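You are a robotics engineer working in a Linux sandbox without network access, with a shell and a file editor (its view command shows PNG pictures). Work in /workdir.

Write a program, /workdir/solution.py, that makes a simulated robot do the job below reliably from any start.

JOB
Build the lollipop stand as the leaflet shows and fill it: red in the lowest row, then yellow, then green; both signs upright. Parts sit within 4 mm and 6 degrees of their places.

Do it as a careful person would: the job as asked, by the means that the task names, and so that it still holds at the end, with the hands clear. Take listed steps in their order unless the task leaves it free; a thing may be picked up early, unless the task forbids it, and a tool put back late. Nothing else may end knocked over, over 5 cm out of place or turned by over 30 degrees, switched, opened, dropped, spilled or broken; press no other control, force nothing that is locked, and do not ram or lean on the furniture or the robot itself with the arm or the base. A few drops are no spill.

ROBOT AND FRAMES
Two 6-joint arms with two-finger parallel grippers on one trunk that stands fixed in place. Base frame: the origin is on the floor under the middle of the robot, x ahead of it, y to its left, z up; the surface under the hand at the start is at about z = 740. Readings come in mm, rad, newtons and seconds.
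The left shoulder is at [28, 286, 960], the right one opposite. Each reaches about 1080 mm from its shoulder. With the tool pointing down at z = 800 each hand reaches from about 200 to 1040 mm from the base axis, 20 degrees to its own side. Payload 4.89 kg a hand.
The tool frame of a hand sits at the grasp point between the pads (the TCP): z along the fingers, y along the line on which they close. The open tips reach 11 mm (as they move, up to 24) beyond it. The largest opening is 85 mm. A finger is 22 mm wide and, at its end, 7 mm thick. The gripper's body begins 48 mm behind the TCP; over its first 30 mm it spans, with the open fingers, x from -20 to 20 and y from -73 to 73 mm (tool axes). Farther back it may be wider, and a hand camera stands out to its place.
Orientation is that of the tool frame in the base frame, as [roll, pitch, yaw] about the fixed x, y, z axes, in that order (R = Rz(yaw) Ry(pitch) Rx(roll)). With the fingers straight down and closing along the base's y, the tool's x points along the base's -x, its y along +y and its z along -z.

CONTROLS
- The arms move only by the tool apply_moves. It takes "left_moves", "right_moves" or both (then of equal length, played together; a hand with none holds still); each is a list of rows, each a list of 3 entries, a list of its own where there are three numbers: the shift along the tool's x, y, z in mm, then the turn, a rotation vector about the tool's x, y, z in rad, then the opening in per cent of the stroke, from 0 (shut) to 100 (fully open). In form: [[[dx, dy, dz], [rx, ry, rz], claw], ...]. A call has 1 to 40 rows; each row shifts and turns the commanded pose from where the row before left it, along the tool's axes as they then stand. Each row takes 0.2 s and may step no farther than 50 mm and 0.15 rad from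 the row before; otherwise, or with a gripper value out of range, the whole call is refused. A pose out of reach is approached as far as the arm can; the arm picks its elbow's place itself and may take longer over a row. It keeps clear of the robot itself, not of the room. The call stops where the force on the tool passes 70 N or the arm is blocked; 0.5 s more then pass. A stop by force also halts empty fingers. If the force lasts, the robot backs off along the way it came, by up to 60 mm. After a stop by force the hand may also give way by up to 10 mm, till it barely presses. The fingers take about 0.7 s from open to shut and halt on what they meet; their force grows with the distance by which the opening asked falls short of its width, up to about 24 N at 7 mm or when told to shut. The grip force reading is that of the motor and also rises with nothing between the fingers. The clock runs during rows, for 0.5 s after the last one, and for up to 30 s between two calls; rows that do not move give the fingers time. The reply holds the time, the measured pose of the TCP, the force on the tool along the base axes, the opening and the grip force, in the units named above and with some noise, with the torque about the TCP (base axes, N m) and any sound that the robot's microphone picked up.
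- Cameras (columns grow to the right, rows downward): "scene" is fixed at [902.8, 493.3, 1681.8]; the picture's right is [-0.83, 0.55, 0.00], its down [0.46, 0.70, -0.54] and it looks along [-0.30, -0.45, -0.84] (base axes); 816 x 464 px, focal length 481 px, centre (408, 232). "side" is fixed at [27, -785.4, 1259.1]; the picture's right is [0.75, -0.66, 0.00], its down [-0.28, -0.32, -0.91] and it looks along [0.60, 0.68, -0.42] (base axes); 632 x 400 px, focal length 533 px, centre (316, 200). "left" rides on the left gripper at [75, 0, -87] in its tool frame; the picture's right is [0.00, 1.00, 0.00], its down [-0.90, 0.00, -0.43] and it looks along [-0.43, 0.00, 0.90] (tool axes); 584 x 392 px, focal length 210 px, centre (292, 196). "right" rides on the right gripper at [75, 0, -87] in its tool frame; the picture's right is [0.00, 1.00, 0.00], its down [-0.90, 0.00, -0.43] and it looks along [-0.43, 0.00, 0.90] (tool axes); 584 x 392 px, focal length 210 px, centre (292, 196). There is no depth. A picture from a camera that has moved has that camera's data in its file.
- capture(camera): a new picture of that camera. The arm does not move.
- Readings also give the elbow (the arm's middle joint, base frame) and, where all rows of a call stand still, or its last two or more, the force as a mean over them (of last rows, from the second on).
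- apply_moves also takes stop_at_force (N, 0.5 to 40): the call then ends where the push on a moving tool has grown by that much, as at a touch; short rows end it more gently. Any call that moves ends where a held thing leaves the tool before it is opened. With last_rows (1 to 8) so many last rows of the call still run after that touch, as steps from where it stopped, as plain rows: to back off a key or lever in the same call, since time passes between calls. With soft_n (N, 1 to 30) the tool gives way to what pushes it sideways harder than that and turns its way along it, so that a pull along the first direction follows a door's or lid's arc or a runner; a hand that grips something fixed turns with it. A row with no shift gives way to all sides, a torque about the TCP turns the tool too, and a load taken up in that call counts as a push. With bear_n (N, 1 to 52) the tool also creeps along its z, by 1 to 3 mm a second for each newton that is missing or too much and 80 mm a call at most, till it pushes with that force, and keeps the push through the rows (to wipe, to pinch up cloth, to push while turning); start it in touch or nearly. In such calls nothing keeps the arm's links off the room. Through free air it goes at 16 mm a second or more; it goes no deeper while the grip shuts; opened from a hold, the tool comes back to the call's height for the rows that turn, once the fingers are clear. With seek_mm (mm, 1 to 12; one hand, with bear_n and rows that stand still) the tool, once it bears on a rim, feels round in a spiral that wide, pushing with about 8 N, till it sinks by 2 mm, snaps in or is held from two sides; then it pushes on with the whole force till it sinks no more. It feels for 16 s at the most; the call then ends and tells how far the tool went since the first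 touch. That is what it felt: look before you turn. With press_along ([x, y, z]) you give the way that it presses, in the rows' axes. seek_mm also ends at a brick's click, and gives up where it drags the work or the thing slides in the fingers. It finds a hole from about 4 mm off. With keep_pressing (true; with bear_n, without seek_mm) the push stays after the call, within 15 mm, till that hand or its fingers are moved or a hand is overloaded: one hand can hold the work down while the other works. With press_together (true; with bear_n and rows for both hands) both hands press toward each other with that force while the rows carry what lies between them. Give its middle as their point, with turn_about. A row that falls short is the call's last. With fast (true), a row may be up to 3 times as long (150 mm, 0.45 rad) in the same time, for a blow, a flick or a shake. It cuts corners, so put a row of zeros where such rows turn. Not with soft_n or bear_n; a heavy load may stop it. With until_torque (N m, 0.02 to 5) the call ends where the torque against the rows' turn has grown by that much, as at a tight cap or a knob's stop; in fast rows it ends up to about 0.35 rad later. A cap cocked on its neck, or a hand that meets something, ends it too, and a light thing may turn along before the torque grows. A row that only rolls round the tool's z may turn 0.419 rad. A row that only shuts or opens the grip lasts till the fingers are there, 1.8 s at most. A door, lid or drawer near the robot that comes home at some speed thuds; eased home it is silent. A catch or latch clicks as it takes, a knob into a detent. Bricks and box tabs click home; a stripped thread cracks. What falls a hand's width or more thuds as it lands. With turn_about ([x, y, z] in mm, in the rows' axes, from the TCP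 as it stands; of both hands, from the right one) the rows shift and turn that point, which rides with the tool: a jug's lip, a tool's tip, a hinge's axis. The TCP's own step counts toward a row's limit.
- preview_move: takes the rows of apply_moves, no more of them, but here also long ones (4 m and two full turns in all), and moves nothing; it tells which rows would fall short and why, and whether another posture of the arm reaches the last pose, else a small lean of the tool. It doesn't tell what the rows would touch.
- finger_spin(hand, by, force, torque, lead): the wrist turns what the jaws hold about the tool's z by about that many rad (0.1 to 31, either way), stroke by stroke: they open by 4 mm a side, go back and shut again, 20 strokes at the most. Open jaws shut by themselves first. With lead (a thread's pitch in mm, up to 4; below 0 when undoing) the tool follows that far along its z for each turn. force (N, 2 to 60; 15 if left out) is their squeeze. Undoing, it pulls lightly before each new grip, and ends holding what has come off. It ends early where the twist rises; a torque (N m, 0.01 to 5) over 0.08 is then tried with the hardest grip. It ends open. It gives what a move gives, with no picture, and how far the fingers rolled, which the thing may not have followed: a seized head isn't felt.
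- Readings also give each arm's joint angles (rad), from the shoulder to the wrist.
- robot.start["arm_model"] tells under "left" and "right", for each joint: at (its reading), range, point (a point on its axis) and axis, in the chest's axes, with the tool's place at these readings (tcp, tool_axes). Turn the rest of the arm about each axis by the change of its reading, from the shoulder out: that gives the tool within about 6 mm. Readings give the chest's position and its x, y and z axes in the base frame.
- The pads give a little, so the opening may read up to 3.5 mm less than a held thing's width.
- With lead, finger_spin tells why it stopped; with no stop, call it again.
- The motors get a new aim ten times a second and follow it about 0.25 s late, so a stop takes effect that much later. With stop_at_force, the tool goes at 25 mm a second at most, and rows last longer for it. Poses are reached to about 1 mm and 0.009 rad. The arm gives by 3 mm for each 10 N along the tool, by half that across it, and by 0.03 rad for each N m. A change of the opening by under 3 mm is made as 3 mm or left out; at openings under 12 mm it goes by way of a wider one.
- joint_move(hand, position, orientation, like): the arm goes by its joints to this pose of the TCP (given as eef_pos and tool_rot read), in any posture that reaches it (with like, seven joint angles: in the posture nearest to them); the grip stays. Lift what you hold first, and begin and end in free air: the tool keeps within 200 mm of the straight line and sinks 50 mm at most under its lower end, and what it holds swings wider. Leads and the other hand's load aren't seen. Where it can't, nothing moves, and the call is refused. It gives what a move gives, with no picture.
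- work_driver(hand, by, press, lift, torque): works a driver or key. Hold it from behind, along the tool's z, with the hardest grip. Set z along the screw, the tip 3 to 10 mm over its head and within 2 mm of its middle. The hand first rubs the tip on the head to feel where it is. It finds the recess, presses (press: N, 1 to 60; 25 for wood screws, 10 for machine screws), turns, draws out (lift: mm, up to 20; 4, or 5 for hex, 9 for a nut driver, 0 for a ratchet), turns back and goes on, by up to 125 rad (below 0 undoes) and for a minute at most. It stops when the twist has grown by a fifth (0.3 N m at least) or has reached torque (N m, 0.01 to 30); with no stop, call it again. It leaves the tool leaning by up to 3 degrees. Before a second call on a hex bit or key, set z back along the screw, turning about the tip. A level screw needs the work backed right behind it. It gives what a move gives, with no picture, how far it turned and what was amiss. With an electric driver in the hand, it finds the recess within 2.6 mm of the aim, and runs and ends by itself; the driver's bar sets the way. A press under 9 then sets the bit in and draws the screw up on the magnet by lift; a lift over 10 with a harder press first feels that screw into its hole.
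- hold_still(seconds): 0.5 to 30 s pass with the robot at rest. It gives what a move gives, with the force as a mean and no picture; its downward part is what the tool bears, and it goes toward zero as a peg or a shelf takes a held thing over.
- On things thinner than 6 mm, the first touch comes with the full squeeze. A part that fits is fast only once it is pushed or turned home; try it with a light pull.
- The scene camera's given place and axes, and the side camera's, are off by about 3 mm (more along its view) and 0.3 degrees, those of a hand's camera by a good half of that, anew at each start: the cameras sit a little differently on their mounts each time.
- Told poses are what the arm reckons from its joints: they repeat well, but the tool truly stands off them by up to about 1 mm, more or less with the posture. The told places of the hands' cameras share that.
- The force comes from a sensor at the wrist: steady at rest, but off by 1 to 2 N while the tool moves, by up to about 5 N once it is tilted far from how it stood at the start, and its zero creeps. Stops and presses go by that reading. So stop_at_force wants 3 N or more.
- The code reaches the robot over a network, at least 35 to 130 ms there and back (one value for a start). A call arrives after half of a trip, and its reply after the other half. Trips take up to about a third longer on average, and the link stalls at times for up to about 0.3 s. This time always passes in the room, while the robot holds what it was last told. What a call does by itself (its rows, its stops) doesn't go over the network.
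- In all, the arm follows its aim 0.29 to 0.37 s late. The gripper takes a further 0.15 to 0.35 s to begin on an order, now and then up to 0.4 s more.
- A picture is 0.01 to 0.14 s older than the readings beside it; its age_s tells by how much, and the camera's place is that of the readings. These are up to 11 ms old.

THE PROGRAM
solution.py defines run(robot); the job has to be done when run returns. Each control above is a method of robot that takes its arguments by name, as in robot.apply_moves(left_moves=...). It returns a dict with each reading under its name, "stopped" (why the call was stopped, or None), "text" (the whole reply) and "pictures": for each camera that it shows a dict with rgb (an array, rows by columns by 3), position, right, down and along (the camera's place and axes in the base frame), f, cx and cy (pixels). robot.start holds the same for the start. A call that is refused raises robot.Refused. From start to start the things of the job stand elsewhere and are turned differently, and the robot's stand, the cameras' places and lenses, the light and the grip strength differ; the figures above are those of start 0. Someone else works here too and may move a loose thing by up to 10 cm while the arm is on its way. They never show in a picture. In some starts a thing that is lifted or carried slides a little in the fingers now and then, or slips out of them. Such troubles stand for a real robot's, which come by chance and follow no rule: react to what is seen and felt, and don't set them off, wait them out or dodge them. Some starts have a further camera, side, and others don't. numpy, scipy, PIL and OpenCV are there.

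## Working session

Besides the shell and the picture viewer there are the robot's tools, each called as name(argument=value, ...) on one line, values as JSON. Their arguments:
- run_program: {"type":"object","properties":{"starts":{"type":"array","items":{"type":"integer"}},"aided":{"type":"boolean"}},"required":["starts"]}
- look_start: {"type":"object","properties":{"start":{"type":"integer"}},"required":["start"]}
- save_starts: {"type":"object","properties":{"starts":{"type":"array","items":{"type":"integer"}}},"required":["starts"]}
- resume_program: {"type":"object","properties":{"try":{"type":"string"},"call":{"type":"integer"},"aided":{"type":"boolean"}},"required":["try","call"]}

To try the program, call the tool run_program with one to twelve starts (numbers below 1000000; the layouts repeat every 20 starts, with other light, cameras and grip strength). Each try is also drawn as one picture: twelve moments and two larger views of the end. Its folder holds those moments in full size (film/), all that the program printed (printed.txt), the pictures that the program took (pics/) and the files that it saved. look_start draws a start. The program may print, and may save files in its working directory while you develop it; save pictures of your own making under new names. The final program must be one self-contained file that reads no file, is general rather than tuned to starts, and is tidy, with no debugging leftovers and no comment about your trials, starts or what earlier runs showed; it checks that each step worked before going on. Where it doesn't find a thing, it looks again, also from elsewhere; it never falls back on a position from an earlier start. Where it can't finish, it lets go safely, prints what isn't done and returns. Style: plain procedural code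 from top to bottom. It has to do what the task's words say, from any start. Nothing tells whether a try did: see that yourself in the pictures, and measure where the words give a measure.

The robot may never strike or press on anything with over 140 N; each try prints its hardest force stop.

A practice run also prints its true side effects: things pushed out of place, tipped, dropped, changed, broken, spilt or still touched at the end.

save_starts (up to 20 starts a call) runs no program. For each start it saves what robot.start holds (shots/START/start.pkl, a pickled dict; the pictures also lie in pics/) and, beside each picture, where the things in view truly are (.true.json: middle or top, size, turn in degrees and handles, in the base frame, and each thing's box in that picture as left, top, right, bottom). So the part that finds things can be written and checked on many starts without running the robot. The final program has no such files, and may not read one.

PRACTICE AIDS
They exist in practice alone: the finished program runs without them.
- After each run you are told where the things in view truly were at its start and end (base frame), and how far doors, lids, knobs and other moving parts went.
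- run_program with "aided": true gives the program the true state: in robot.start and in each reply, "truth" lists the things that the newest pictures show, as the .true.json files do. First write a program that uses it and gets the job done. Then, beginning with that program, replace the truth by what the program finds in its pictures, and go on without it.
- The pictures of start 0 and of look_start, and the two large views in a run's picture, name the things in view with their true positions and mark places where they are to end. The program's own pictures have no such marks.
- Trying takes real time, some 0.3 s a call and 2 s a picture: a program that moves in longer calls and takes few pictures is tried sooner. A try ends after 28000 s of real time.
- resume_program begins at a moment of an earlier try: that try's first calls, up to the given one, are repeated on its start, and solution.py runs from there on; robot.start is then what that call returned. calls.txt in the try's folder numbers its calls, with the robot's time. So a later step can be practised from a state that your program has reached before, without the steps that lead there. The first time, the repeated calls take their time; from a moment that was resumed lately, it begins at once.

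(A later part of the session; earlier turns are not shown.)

```bash
cd /workdir && wc -l p*.py && cat p1.py
```

```text
   155 p1.py
   173 p2.py
   549 p3.py
   400 p4.py
   784 p5.py
  2061 total
"""Builds the lollipop stand in the leaflet's order and fills it. Lengths in mm, angles in degrees."""
import itertools

import cv2
import numpy as np
from scipy.optimize import least_squares
from scipy.spatial.transform import Rotation

# ---------------------------------------------------------------- frames

TABLE = 740.0
UP = np.array([0.0, 0.0, 1.0])


def unit(v):
    return v / np.linalg.norm(v, axis=-1, keepdims=True)


def frame(position=(0, 0, 0), rotation=np.eye(3)):
    T = np.eye(4)
    T[:3, :3], T[:3, 3] = rotation, position
    return T


def shift(x=0.0, y=0.0, z=0.0):
    return frame((x, y, z))


def turn(axis, degrees):
    i, j = {"x": (1, 2), "y": (2, 0), "z": (0, 1)}[axis]
    c, s = np.cos(np.radians(degrees)), np.sin(np.radians(degrees))
    T = np.eye(4)
    T[i, i], T[i, j], T[j, i], T[j, j] = c, -s, s, c
    return T


def nudge(six):
    """A frame from three shifts and a rotation vector in degrees."""
    return frame(six[:3], cv2.Rodrigues(np.radians(np.asarray(six[3:], float)))[0])


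def inverse(T):
    return frame(-T[:3, :3].T @ T[:3, 3], T[:3, :3].T)


def carry(T, points):
    return np.asarray(points, float) @ T[:3, :3].T + T[:3, 3]


def lying(x, y, yaw, z=TABLE):
    return shift(x, y, z) @ turn("z", yaw)


def pointing(position, direction):
    """A frame with z along a direction and x as nearly upward as it can be."""
    z = unit(np.asarray(direction, float))
    y = unit(np.cross(z, UP + [1e-3, 0, 0]))
    return frame(position, np.array([np.cross(y, z), y, z]).T)


def heading(v):
    return np.degrees(np.arctan2(v[1], v[0]))


def between(a, b):
    return np.degrees(np.arccos(np.clip(np.sum(unit(a) * unit(b), axis=-1), -1, 1)))


def apart(A, B):
    """Distance and angle between two frames."""
    cosine = (np.trace(A[:3, :3].T @ B[:3, :3]) - 1) / 2
    return np.linalg.norm(A[:3, 3] - B[:3, 3]), np.degrees(np.arccos(np.clip(cosine, -1, 1)))


def box(x0, x1, y0, y1, z0, z1):
    """The eight corners of a box; 4, 2 and 1 are the neighbours of corner 0 along x, y and z."""
    return np.array(list(itertools.product((x0, x1), (y0, y1), (z0, z1))), float)


# Tool pointing down, with its camera on the +x side.
DOWN = turn("x", 180)
DIRECTIONS = np.array([(turn("z", a) @ turn("y", dip))[:3, 0] for dip in range(-39, 90, 3)
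                       for a in np.arange(0, 360, 1.5 / np.cos(np.radians(dip)))])

# ---------------------------------------------------------------- the parts
# Each part has its origin under its middle. The base's x runs from front to back; the other parts
# have x along their length (a cheek's toward its low end) and y through their thickness.

SHAPES = {
    "base": [box(-94, 94, -122, 122, 0, 18)],
    "block": [box(-75, 75, -95, 95, 0, 28)],
    "rack": [box(-63, 63, -134, 134, 0, 18)],
    "rail": [box(-118, 118, -12, 12, 0, 25)],
    "plate": [box(-40, 40, -2, 2, 0, 38), box(-37, 37, -2, 2, 0, 42)],
    "sign": [box(-118, 118, -2, 2, 0, 85), box(-113, 113, -2, 2, 0, 90), box(-108, 108, -2, 2, 0, 95)],
    "cheek": [box(a, b, -3, 3, 0, top) for a, b, top in (
        (-72, -64.5, 160), (-59.5, -52, 160), (-72, -52, 140), (-72, -44.6, 85), (-72, -10, 78), (-19.4, -10, 85),
        (-72, -2.6, 61), (-72, 32, 54), (22.6, 32, 61), (-72, 39.4, 37), (-72, 72, 30), (64.6, 72, 37))],
    # The leaflet, from the middle of its foot, with its prop, the carton beside it and the wall behind it.
    "leaflet": [carry(turn("y", 30), box(0, 6, -212, 212, 0, 308)), box(150, 260, -212, 212, 0, 268),
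                box(-5, 260, -640, -212, 0, 125), box(205, 400, -1100, 900, 0, 900)],
}
COLOURS = ("green", "yellow", "red")
SHAPES.update({colour: [box(-11, 11, -11, 11, -12, 12), box(-2, 2, -2, 2, 12, 71)] for colour in COLOURS})
HOLES = (-69.0, -23.0, 23.0, 69.0)
BLOCK_HOLES = np.array([(x, y, 28.0) for x in (-50, 0, 50) for y in HOLES])
RAIL_HOLES = np.array([(x, 0.0, 25.0) for x in HOLES])
BALL, STICK, STICK_RADIUS, HOLE_DEPTH = 12.5, 71.0, 2.0, 17.0
WRAPPER = ((0, 12.0), (6, 8.3), (11, 4.8), (16, 3.3), (20, 4.5))

# Where the parts stand in the rack, and where they belong on the base.
IN_RACK = {
    "cheek 1": lying(-45, 40, 90, 6), "cheek 2": lying(1, 40, 90, 6),
    "plate": lying(-45, -85, 90, 6), "sign": lying(45, 0, 90, 6),
}
SEATS = {
    "cheek": [lying(9, y, 180, 6) for y in (-100, 100)], "plate": [lying(-81, 0, 90, 6)],
    "rail": [lying(x, 0, 90, z) for x, z in ((-43, 31), (-1, 55), (41, 79))], "sign": [lying(71, 0, 90, 136)],
}


def kind_of(name):
    return name.split()[0]


def middle_of(name):
    corners = np.vstack(SHAPES[kind_of(name)])
    return (corners.min(0) + corners.max(0)) / 2


def turned(name, axis, degrees):
    """A turn of a part about an axis through its middle."""
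    return shift(*middle_of(name)) @ turn(axis, degrees) @ shift(*-middle_of(name))


def pieces_of(name, T):
    return [carry(T, piece) for piece in SHAPES[kind_of(name)]]


# ---------------------------------------------------------------- the hand

def tip_reach(gap):
    """How far the finger tips stand beyond the TCP at an opening."""
    return np.sqrt(57.15 ** 2 - (gap / 2 - 4.9) ** 2) - 32.4


def hand_outline(gap):
    """Convex pieces, in the tool frame, that cover the hand as its own camera sees it."""
    face, tip = gap / 2, tip_reach(gap)
    pieces = [box(-21, 21, -42, 42, -80, -47)]
    for side in (-1, 1):
        pad = box(-11, 11, face, face + 12, tip - 38, tip)
        link = np.vstack([box(-15, 15, face - 3, face + 33, tip - 52, tip - 38), box(-20, 20, 5, 72, -80, -60)])
        pieces += [pad * [1, side, 1], link * [1, side, 1]]
    return pieces
```

```bash
cd /workdir && cat -n p4.py
```

```text
     1	
     2	# ---------------------------------------------------------------- moving and looking
     3	
     4	class Setback(Exception):
     5	    """A step did not go as it should."""
     6	
     7	
     8	SIDES = ("left", "right")
     9	OTHER = {"left": "right", "right": "left"}
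    10	REST = {"left": lying(400, 600, 180, 1100) @ DOWN, "right": lying(400, -600, 180, 1100) @ DOWN}
    11	
    12	table_top = boxed([box(0, 1300, -900, 900, TABLE - 200, TABLE)])
    13	hands = {}    # for each side: its pose, its opening, what it holds, and what is known of its camera
    14	things = {}   # where each thing is believed to be
    15	seats = {}    # for each thing that is in its place: its frame on the base
    16	racked = []   # the parts that have not yet been taken from the rack
    17	fallen = []   # the parts that were found lying anyhow
    18	snags = []    # tool poses at which a grasp failed
    19	
    20	
    21	def solids_of(name, T):
    22	    if kind_of(name) in COLOURS:
    23	        return [solid(T, radius=BALL), solid(T @ shift(z=STICK / 2), (0, 0, STICK / 2 - 1), STICK_RADIUS)]
    24	    return boxed(pieces_of(name, T))
    25	
    26	
    27	def surroundings(side, but=None, world=None):
    28	    """The solids of all things but one, and of the other arm, which rests unless it is at work."""
    29	    other = hands[OTHER[side]]
    30	    arm = arm_solids(OTHER[side], other["pose"] if other["engaged"] else REST[OTHER[side]], 85)
    31	    return arm + [s for name, T in (world or things).items() if name != but for s in solids_of(name, T)]
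    32	
    33	
    34	def load_of(name, grasp):
    35	    """A held thing in the tool frame; a flat part together with the room into which it may slide."""
    36	    sags = (0, 25) if kind_of(name) in PAINT and abs(grasp[1, 1]) > 0.9 else (0,)
    37	    return [s for sag in sags for s in solids_of(name, inverse(grasp) @ shift(z=-sag))]
    38	
    39	
    40	def note(reply):
    41	    for side, hand in hands.items():
    42	        hand["pose"] = frame(reply[side + "_eef_pos"], Rotation.from_euler("xyz", reply[side + "_tool_rot"]).as_matrix())
    43	        hand["gap"] = reply[side + "_finger_gap"]
    44	        if hand["holds"]:
    45	            things[hand["holds"]] = hand["pose"] @ inverse(hand["grasp"])
    46	
    47	
    48	def drive(robot, side, poses, **options):
    49	    """Leads a hand through poses; returns why it was stopped, or None."""
    50	    hand = hands[side]
    51	    poses = [T for before, after in zip([hand["pose"]] + poses, poses) for T in line(before, after, 49, 8.4)]
    52	    for first in range(0, len(poses), 40):
    53	        rows, aim = [], hand["pose"]
    54	        for T in poses[first:first + 40]:
    55	            step, aim = inverse(aim) @ T, T
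    56	            rows.append([step[:3, 3].tolist(), Rotation.from_matrix(step[:3, :3]).as_rotvec().tolist(), hand["opening"] / 0.85])
    57	        reply = robot.apply_moves(**{side + "_moves": rows}, **options)
    58	        note(reply)
    59	        log(side, len(rows), options, reply, aim)  # dbg
    60	        if hand["holds"] and hand["opening"] == 0 and hand["gap"] < hand["width"] - 2.5:
    61	            things[hand["holds"]], hand["holds"] = hand["taken_from"], None
    62	            raise Setback("it slipped out of the fingers")
    63	        if reply["stopped"]:
    64	            return reply["stopped"]
    65	    return None
    66	
    67	
    68	def slide(robot, side, goal, step=44.0, **options):
    69	    return drive(robot, side, line(hands[side]["pose"], goal, step), **options)
    70	
    71	
    72	def grip(robot, side, opening):
    73	    hands[side]["opening"] = opening
    74	    drive(robot, side, [hands[side]["pose"]])
    75	    return hands[side]["gap"]
    76	
    77	
    78	def go(robot, side, goal, opening=None, insist=True):
    79	    """Takes a hand to a pose by a clear way, after the other hand has made room; returns whether it got there.
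    80	
    81	    The fingers narrow before the move and widen after it, so that the hand keeps the shape the way was checked for.
    82	    """
    83	    hand, other = hands[side], hands[OTHER[side]]
    84	    if goal is not REST[side] and not other["engaged"] and apart(other["pose"], REST[OTHER[side]])[0] > 15:
    85	        go(robot, OTHER[side], REST[OTHER[side]], 85)
    86	    if opening is not None and opening < hand["opening"]:
    87	        grip(robot, side, opening)
    88	    load = load_of(hand["holds"], hand["grasp"]) if hand["holds"] else ()
    89	    way = route(side, hand["pose"], goal, hand["gap"], table_top + surroundings(side, hand["holds"]), load)
    90	    if way is None:
    91	        raise Setback("there is no clear way")
    92	    stop = drive(robot, side, way)
    93	    if not stop and 1.5 < sum(apart(hand["pose"], goal)) < 25:
    94	        stop = slide(robot, side, goal)
    95	    there = sum(apart(hand["pose"], goal)) < 6
    96	    if stop or insist and not there:
    97	        raise Setback(f"the arm did not get there ({stop or 'out of reach'})")
    98	    if there and opening is not None and opening > hand["opening"]:
    99	        grip(robot, side, opening)
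   100	    return there
   101	
   102	
   103	def camera_frame(picture):
   104	    u, _, w = np.linalg.svd(np.array([picture["right"], picture["down"], picture["along"]], float).T)
   105	    return frame(picture["position"], u @ w)
   106	
   107	
   108	def take_picture(robot, side):
   109	    hand, reply = hands[side], robot.capture(camera=side)
   110	    picture = reply["pictures"][side]
   111	    told = camera_frame(picture)
   112	    view = {"side": side, "rgb": picture["rgb"], "tint": hand["tint"], "channels": {},
   113	            "at": told @ hand["correction"], "tool": told @ inverse(hand["mount"]),
   114	            "f": picture["f"], "centre": np.array([picture["cx"], picture["cy"]]) - 0.5,
   115	            "depths": np.full(picture["rgb"].shape[:2], 5000, np.float32)}
   116	    view["open"] = free_of(view, [carry(view["tool"], piece) for piece in hand_outline(hand["gap"])])
   117	    snap(view, reply)  # dbg
   118	    return view
   119	
   120	
   121	def look(robot, side, point, azimuths, slope, distance):
   122	    """Pictures of a point from each azimuth that can be reached, at about a slope from the vertical."""
   123	    views = []
   124	    for azimuth in azimuths:
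   125	        poses = np.array([lying(*point[:2], azimuth + swing, point[2]) @ turn("y", slope * share) @ shift(z=distance + extra)
   126	                          @ turn("z", roll) @ turn("y", -11) @ DOWN @ shift(-75, 0, 87)
   127	                          for share, swing, extra in ((1, 0, 0), (1, 15, 0), (1, -15, 0), (0.6, 0, 0), (0.6, 0, 50))
   128	                          for roll in (0, 60, -60, 120, -120, 180)])
   129	        obstacles = table_top + surroundings(side)
   130	        for pose in poses[clearance(side, poses, 85, obstacles) > 20][:4]:
   131	            if route(side, hands[side]["pose"], pose, hands[side]["gap"], obstacles) and go(robot, side, pose, 85, insist=False):
   132	                views.append(take_picture(robot, side))
   133	                break
   134	    return views
   135	
   136	
   137	def by_reach(point):
   138	    return sorted(SIDES, key=lambda side: np.linalg.norm(point - SHOULDER * MIRROR[side]))
   139	
   140	
   141	def survey(robot, attempt):
   142	    """Pictures of the whole table from above, from other places at each attempt."""
   143	    offset = ((0, 0), (-30, 45), (10, -45), (-60, 0))[attempt % 4]
   144	    stations = {"left": ((560, 260, 15), (740, 260, 0)), "right": ((560, -400, 15), (740, -400, 0), (740, -100, 0), (560, -100, 15))}
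   145	    views = []
   146	    for side in sorted(SIDES, key=lambda side: -apart(hands[side]["pose"], REST[side])[0]):
   147	        for x, y, lean in stations[side]:
   148	            go(robot, side, lying(x + offset[0], y + offset[1], 180, 1060) @ turn("y", -lean) @ DOWN, 85)
   149	            views.append(take_picture(robot, side))
   150	    return views
   151	
   152	
   153	# ---------------------------------------------------------------- learning where things are
   154	
   155	FLAT = np.array([1, 1, 0, 0, 0, 0.25])
   156	WIDE = (12, 6, 3, 2.5)
   157	
   158	
   159	def loose(kind):
   160	    return [name for name in things if kind_of(name) == kind and name not in seats]
   161	
   162	
   163	def set_base(T):
   164	    things["base"] = T
   165	    things.update({name: T @ seat for name, seat in seats.items()})
   166	
   167	
   168	def others(*names):
   169	    """The pieces of all things that may hide something, but for the named ones."""
   170	    return [piece for name, T in things.items() if name not in (*names, "base", "leaflet") for piece in pieces_of(name, T)]
   171	
   172	
   173	def past_things(views, *names):
   174	    """Pictures that know where the base and the other things block the sight of the named ones."""
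   175	    return [behind(view, others(*names) + pieces_of("base", things["base"])) for view in views]
   176	
   177	
   178	def calibrate(robot, side):
   179	    """Sees the base from four sides, which shows how the hand's camera really sits."""
   180	    base, views = things["base"], []
   181	    for swing in (-125, -45, 45, 125):
   182	        azimuth = heading(base[:3, 3] - SHOULDER * MIRROR[side]) + 180 + swing
   183	        poses = np.array([lying(*base[:2, 3], azimuth + change, 940) @ shift(-40) @ DOWN for change in (0, 15, -15, 30, -30)])
   184	        for pose in poses[clearance(side, poses, 85, surroundings(side), margin=3) > 15][:1]:
   185	            go(robot, side, pose, 85)
   186	            views.append(take_picture(robot, side))
   187	    base, share, correction = fit_outline([(view, SHAPES["base"], "dark") for view in views], base, 20 * FLAT, WIDE,
   188	                                          camera=[1.2, 1.2, 2, 0.15, 0.15, 0.15])
   189	    LOG("cal", side, round(share, 2), six(correction), six(base))  # dbg
   190	    if share < 0.55:
   191	        raise Setback("the base is not where it was seen")
   192	    set_base(base)
   193	    return views, correction
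   194	
   195	
   196	def face_base(views):
   197	    """Turns the base's frame so that its front is at the slot of the price plate."""
   198	    def slot_depth(base):
   199	        points = carry(base @ SEATS["plate"][0], [[(x, y, 12) for x in range(-36, 37, 6)] for y in (-7, 0, 7)])
   200	        shades = np.array([sample(channel(view, "shade"), project(view, points)[0], np.nan) for view in views])
   201	        return np.nanmedian(shades[:, 1] - np.maximum(shades[:, 0], shades[:, 2]))
   202	
   203	    LOG("slot", [slot_depth(things["base"] @ turn("z", yaw)) for yaw in (0, 180)])  # dbg
   204	    set_base(max((things["base"] @ turn("z", yaw) for yaw in (0, 180)), key=slot_depth))
   205	
   206	
   207	def find_rack(views):
   208	    score, rack = search(views, rack_probes(racked), range(0, 360, 3), cell=4)[0]
   209	    LOG("rack", round(score, 2), six(rack))  # dbg
   210	    if score > 0.45:
   211	        things["rack"] = rack
   212	        things.update({name: rack @ IN_RACK[name] for name in racked})
   213	    elif racked:
   214	        raise Setback("the rack is not to be seen")
   215	
   216	
   217	def uncovered(view, name):
   218	    """A picture without what may hide an upright flat part or look like it, and without its foot."""
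   219	    local, half = inverse(things[name]), np.abs(SHAPES[kind_of(name)])[..., 0].max()
   220	    front = np.sign(carry(local, view["at"][:3, 3])[1])
   221	    hiding = [piece for other, at in things.items() if other not in (name, "base", "rack", "leaflet") for piece in pieces_of(other, at)
   222	              if kind_of(other) == kind_of(name) or (front * carry(local, piece)[:, 1]).max() > 0]
   223	    return without(view, hiding + [carry(things[name], box(-half - 3, half + 3, -4, 4, -10, 13))])
   224	
   225	
   226	def fit_base(views, spread=2, reaches=(8, 4, 2.5)):
   227	    """The base's frame as its outline and those of the cheeks on it show it, and the share that was met."""
   228	    sights = [(without(view, others()), SHAPES["base"], "dark") for view in views]
   229	    sights += [(uncovered(view, name), pieces_of(name, seat), "blue") for name, seat in seats.items() if kind_of(name) == "cheek" for view in views]
   230	    base, share, _ = fit_outline(sights, things["base"], spread * FLAT, reaches)
   231	    LOG("base", len(views), round(share, 2), six(inverse(things["base"]) @ base), off("base", base))  # dbg
   232	    return base, share
   233	
   234	
   235	def fit_part(views, name):
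   236	    """A part's frame as the pictures show it, and whether they show it well."""
   237	    T, kind = things[name], kind_of(name)
   238	    if kind == "rail":
   239	        views = [without(view, others(*(n for n in things if kind_of(n) in ("cheek", "rail", "rack", "block"))), 1) for view in views]
   240	        T, rings = fit_dots(views, RAIL_HOLES, T, "blue", 6, (5, 5, 5, 0.5, 4, 3))
   241	        LOG("fit", name, rings, six(T), off(name, T))  # dbg
   242	        return T, rings >= max(4, 2.4 * len(views))
   243	    standing = T[2, 2] > 0.98 and not any(hand["holds"] for hand in hands.values())
   244	    if standing:
   245	        T = T @ turned(name, "x", np.degrees(np.arcsin(T[2, 1])) * -(kind == "plate"))
   246	    sights = [(uncovered(view, name), SHAPES[kind], PAINT[kind]) for view in views]
   247	    T, share, _ = fit_outline(sights, T, (5, 5, 5, 0.15 if standing and kind == "plate" else 2, 3, 3), WIDE)
   248	    LOG("fit", name, round(share, 2), six(T), off(name, T))  # dbg
   249	    return T, share > 0.5
   250	
   251	
   252	def find_block(views):
   253	    score, block = search(views, rim_probes("is wood", 75, 95, 28, 1, 9), range(0, 180, 4), cell=4)[0]
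   254	    LOG("block", round(score, 2), six(block))  # dbg
   255	    if score < 0.55:
   256	        raise Setback("the block is not to be seen")
   257	    things["block"] = fit_dots(views, BLOCK_HOLES, block, "shade", 2.5, 20 * FLAT, 10)[0]
   258	
   259	
   260	def find_table_edge(views):
   261	    """Notes where the table ends on the right."""
   262	    area = np.repeat(things["block"][:2, 3], 2) + [-260, 0, -520, -130]
   263	    light, seen = plan_map(views, "light", TABLE, area, 1.0)
   264	    steps = np.median((light[:, 6:] - light[:, :-6]) * (seen[:, 6:] == seen[:, :-6]), axis=0)
   265	    edge = area[2] + 3 + np.argmax(np.convolve(steps, np.ones(5), "same"))
   266	    LOG("edge", edge - things["block"][1, 3], steps.max())  # dbg
   267	    table_top[:] = boxed([box(0, 1300, edge - 2, 900, TABLE - 200, TABLE)])
   268	
   269	
   270	def find_base(views):
   271	    """Finds the base again: where it was, or else anywhere on the table."""
   272	    old = things["base"]
   273	    base, share = fit_base(views, 4)
   274	    if share < 0.5:
   275	        set_base(search(views, base_probes(), heading(old[:3, 0]) + np.arange(-60, 61, 3))[0][1])
   276	        base, share = fit_base(views, 10, WIDE)
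   277	    set_base(base if share >= 0.5 and sum(apart(base, old)) > 4 else old)
   278	    if share < 0.5:
   279	        raise Setback("the base is not to be seen")
   280	
   281	
   282	def renew(kind, frames):
   283	    """Replaces what is believed of the loose things of a kind."""
   284	    for name in loose(kind):
   285	        del things[name]
   286	    for T in frames:
   287	        things[next(f"{kind} {n}" for n in itertools.count(1) if f"{kind} {n}" not in things)] = T
   288	
   289	
   290	def find_rails(views):
   291	    """Notes the loose rails; returns whether all were found."""
   292	    taken, found = [things[name] for name in seats if kind_of(name) == "rail"], []
   293	    if len(taken) == 3:
   294	        return True
   295	    guesses = [things[name] for name in loose("rail")] + [things["base"] @ seat for seat in SEATS["rail"] if seats]
   296	    for T in guesses + [T for _, T in search(views, rail_probes(), range(0, 180, 2), count=12, spacing=15)]:
   297	        T, rings = fit_dots(views, RAIL_HOLES, T, "blue", 6, 6 * FLAT, 5)
   298	        LOG("rail 0", rings, six(T))  # dbg
   299	        clear = all(nearness(np.array([solids_of("rail", T)]), solids_of("rail", other))[0] > -8 for other in found + taken)
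   300	        if rings >= 4 and clear:
   301	            found.append(T)
   302	        if len(found + taken) == 3:
   303	            break
   304	    renew("rail", found)
   305	    return len(found + taken) == 3
   306	
   307	
   308	def find_fallen(robot, name, views):
   309	    """Finds a part that may lie anyhow: roughly in pictures of the table, then from close by."""
   310	    kind = kind_of(name)
   311	    alike = [piece for other, T in things.items() if other != name and kind_of(other) in (kind, PAINT.get(kind), "leaflet") for piece in pieces_of(other, T)]
   312	    guesses = [things["base"] @ seat for seat in SEATS[kind]] + [things["rack"] @ T for other, T in IN_RACK.items() if other == name]
   313	    views = [without(view, alike) for view in past_things(views, name)]
   314	    things[name], score = hunt(views, kind, guesses + [things.get(name, guesses[0])], things["base"])
   315	    LOG("hunt", name, round(score), six(things[name]))  # dbg
   316	    middle = carry(things[name], middle_of(name))
   317	    close = []
   318	    for side, azimuths in zip(by_reach(middle), ([55, 125, 235, 305], [20, 90, 160, 200, 270, 340])):
   319	        if len(close) < 3:
   320	            close += look(robot, side, middle, heading(things[name][:3, 0]) + np.array(azimuths), 40, 270)
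   321	    views += [without(view, alike) for view in past_things(close, name)]
   322	    things[name], score = hunt(views, kind, guesses + [things[name]], things["base"])
   323	    LOG("hunt", name, round(score), six(things[name]), things[name][2, :3].round(2).tolist(), off(name, things[name]))  # dbg
   324	    if score < 30:
   325	        del things[name]
   326	        raise Setback("it is not to be seen")
   327	    if kind == "rail":
   328	        rolled = [things[name] @ turned(name, "x", roll) for roll in (180, 0, 90, -90, 45, -45)]
   329	        T, rings = max((fit_dots(close, RAIL_HOLES, T, "blue", 6, (5, 5, 5, 3, 3, 3)) for T in rolled), key=lambda fit: fit[1])
   330	        LOG("rolls", rings, T[2, :3].round(2).tolist())  # dbg
   331	        things[name] = T if rings >= 3 else rolled[0]
   332	    else:
   333	        T, seen = fit_part(close, name)
   334	        things[name] = T if seen else things[name]
   335	        if kind != "cheek":
   336	            things[name] = print_upward(past_things(close, name), kind, things[name])
   337	    fallen.append(name)
   338	
   339	
   340	def find_lollipops(robot, views, colour):
   341	    """Notes the loose lollipops of a colour, with a closer look at doubtful ones; returns whether all were found."""
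   342	    def prepared(views):
   343	        return [without(view, alike, 3) for view in past_things(views, *(name for hue in COLOURS for name in loose(hue)))]
   344	
   345	    def is_new(centre):
   346	        return len(planted + found) < 4 and all(np.linalg.norm(centre - T[:3, 3]) > 20 for T in planted + found)
   347	
   348	    planted, found, doubts = [things[name] for name in seats if kind_of(name) == colour], [], []
   349	    if len(planted) == 4:
   350	        return True
   351	    alike = [piece for T in planted for piece in pieces_of(colour, T)] + pieces_of("plate", things.get("plate", np.eye(4))) * (colour == "yellow")
   352	    views, highest_rest = prepared(views), 200 if seats else 55
   353	    balls = find_balls(views, colour, WORK_AREA, (13, 27, 41, 60, 80))
   354	    if seats:
   355	        balls += find_balls(views, colour, np.repeat(things["base"][:2, 3], 2) + [-150, 150, -150, 150], range(70, 180, 13))
   356	    pictured = [s for name in ("leaflet", "sign") if name in things for s in solids_of(name, things[name])]
   357	    for _, centre in sorted(balls, key=lambda ball: -ball[0]):
   358	        if is_new(centre) and nearness(np.array([[solid(shift(*centre))]]), pictured)[0] > 8:
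   359	            T, wrapper, stick = spot_lollipop(views, colour, centre, highest_rest)
   360	            LOG(colour, centre, T[:3, 3], np.round(T[:3, 2], 2).tolist(), round(wrapper, 2), round(stick, 2))  # dbg
   361	            if wrapper > 0.78 and stick > 0.3 and is_new(T[:3, 3]):
   362	                found.append(T)
   363	            elif wrapper > 0.4:
   364	                doubts.append((wrapper, T[:3, 3]))
   365	    for centre in [centre for _, centre in sorted(doubts, key=lambda doubt: -doubt[0]) if is_new(centre)][:5]:
   366	        if is_new(centre):
   367	            close = prepared(look(robot, by_reach(centre)[0], centre, (0, 90, 180, 270), 25, 200))
   368	            T, wrapper, stick = spot_lollipop(close or views, colour, centre, highest_rest)
   369	            LOG("doubt", colour, centre, T[:3, 3], np.round(T[:3, 2], 2).tolist(), round(wrapper, 2), round(stick, 2))  # dbg
   370	            if wrapper > (0.68 if stick > 0.1 else 0.85) and is_new(T[:3, 3]):
   371	                found.append(T)
   372	    renew(colour, found)
   373	    return len(planted + found) == 4
   374	
   375	
   376	def learn_table(robot, attempt):
   377	    """Finds all things, and the tint and the true place of each hand's camera."""
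   378	    things.clear()
   379	    for hand in hands.values():
   380	        hand.update(tint=np.ones(3, np.float32), correction=np.eye(4))
   381	    views = survey(robot, attempt)
   382	    for side in SIDES:
   383	        hands[side]["tint"] = table_tint([view for view in views if view["side"] == side])
   384	    views = [dict(view, tint=hands[view["side"]]["tint"]) for view in views]
   385	    for name, *pattern in (("leaflet", leaflet_probes(), range(-9, 10, 3), BACK_AREA, 4), ("base", base_probes(), range(0, 180, 3))):
   386	        score, things[name] = search(views, *pattern)[0]
   387	        LOG(name, round(score, 2), six(things[name]))  # dbg
   388	        if score < 0.55:
   389	            raise Setback(f"the {name} is not to be seen")
   390	    racked[:] = IN_RACK
   391	    find_rack(views)
   392	    for side in sorted(SIDES, key=lambda side: -apart(hands[side]["pose"], REST[side])[0]):
   393	        close, correction = calibrate(robot, side)
   394	        hands[side]["correction"] = correction
   395	        views = [dict(view, at=view["at"] @ correction) if view["side"] == side else view for view in views + close]
   396	    face_base(views)
   397	    find_block(views)
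   398	    find_table_edge(views)
   399	    if not all([find_rails(views)] + [find_lollipops(robot, views, colour) for colour in COLOURS]):
   400	        raise Setback("not all rails and lollipops are to be seen")
```

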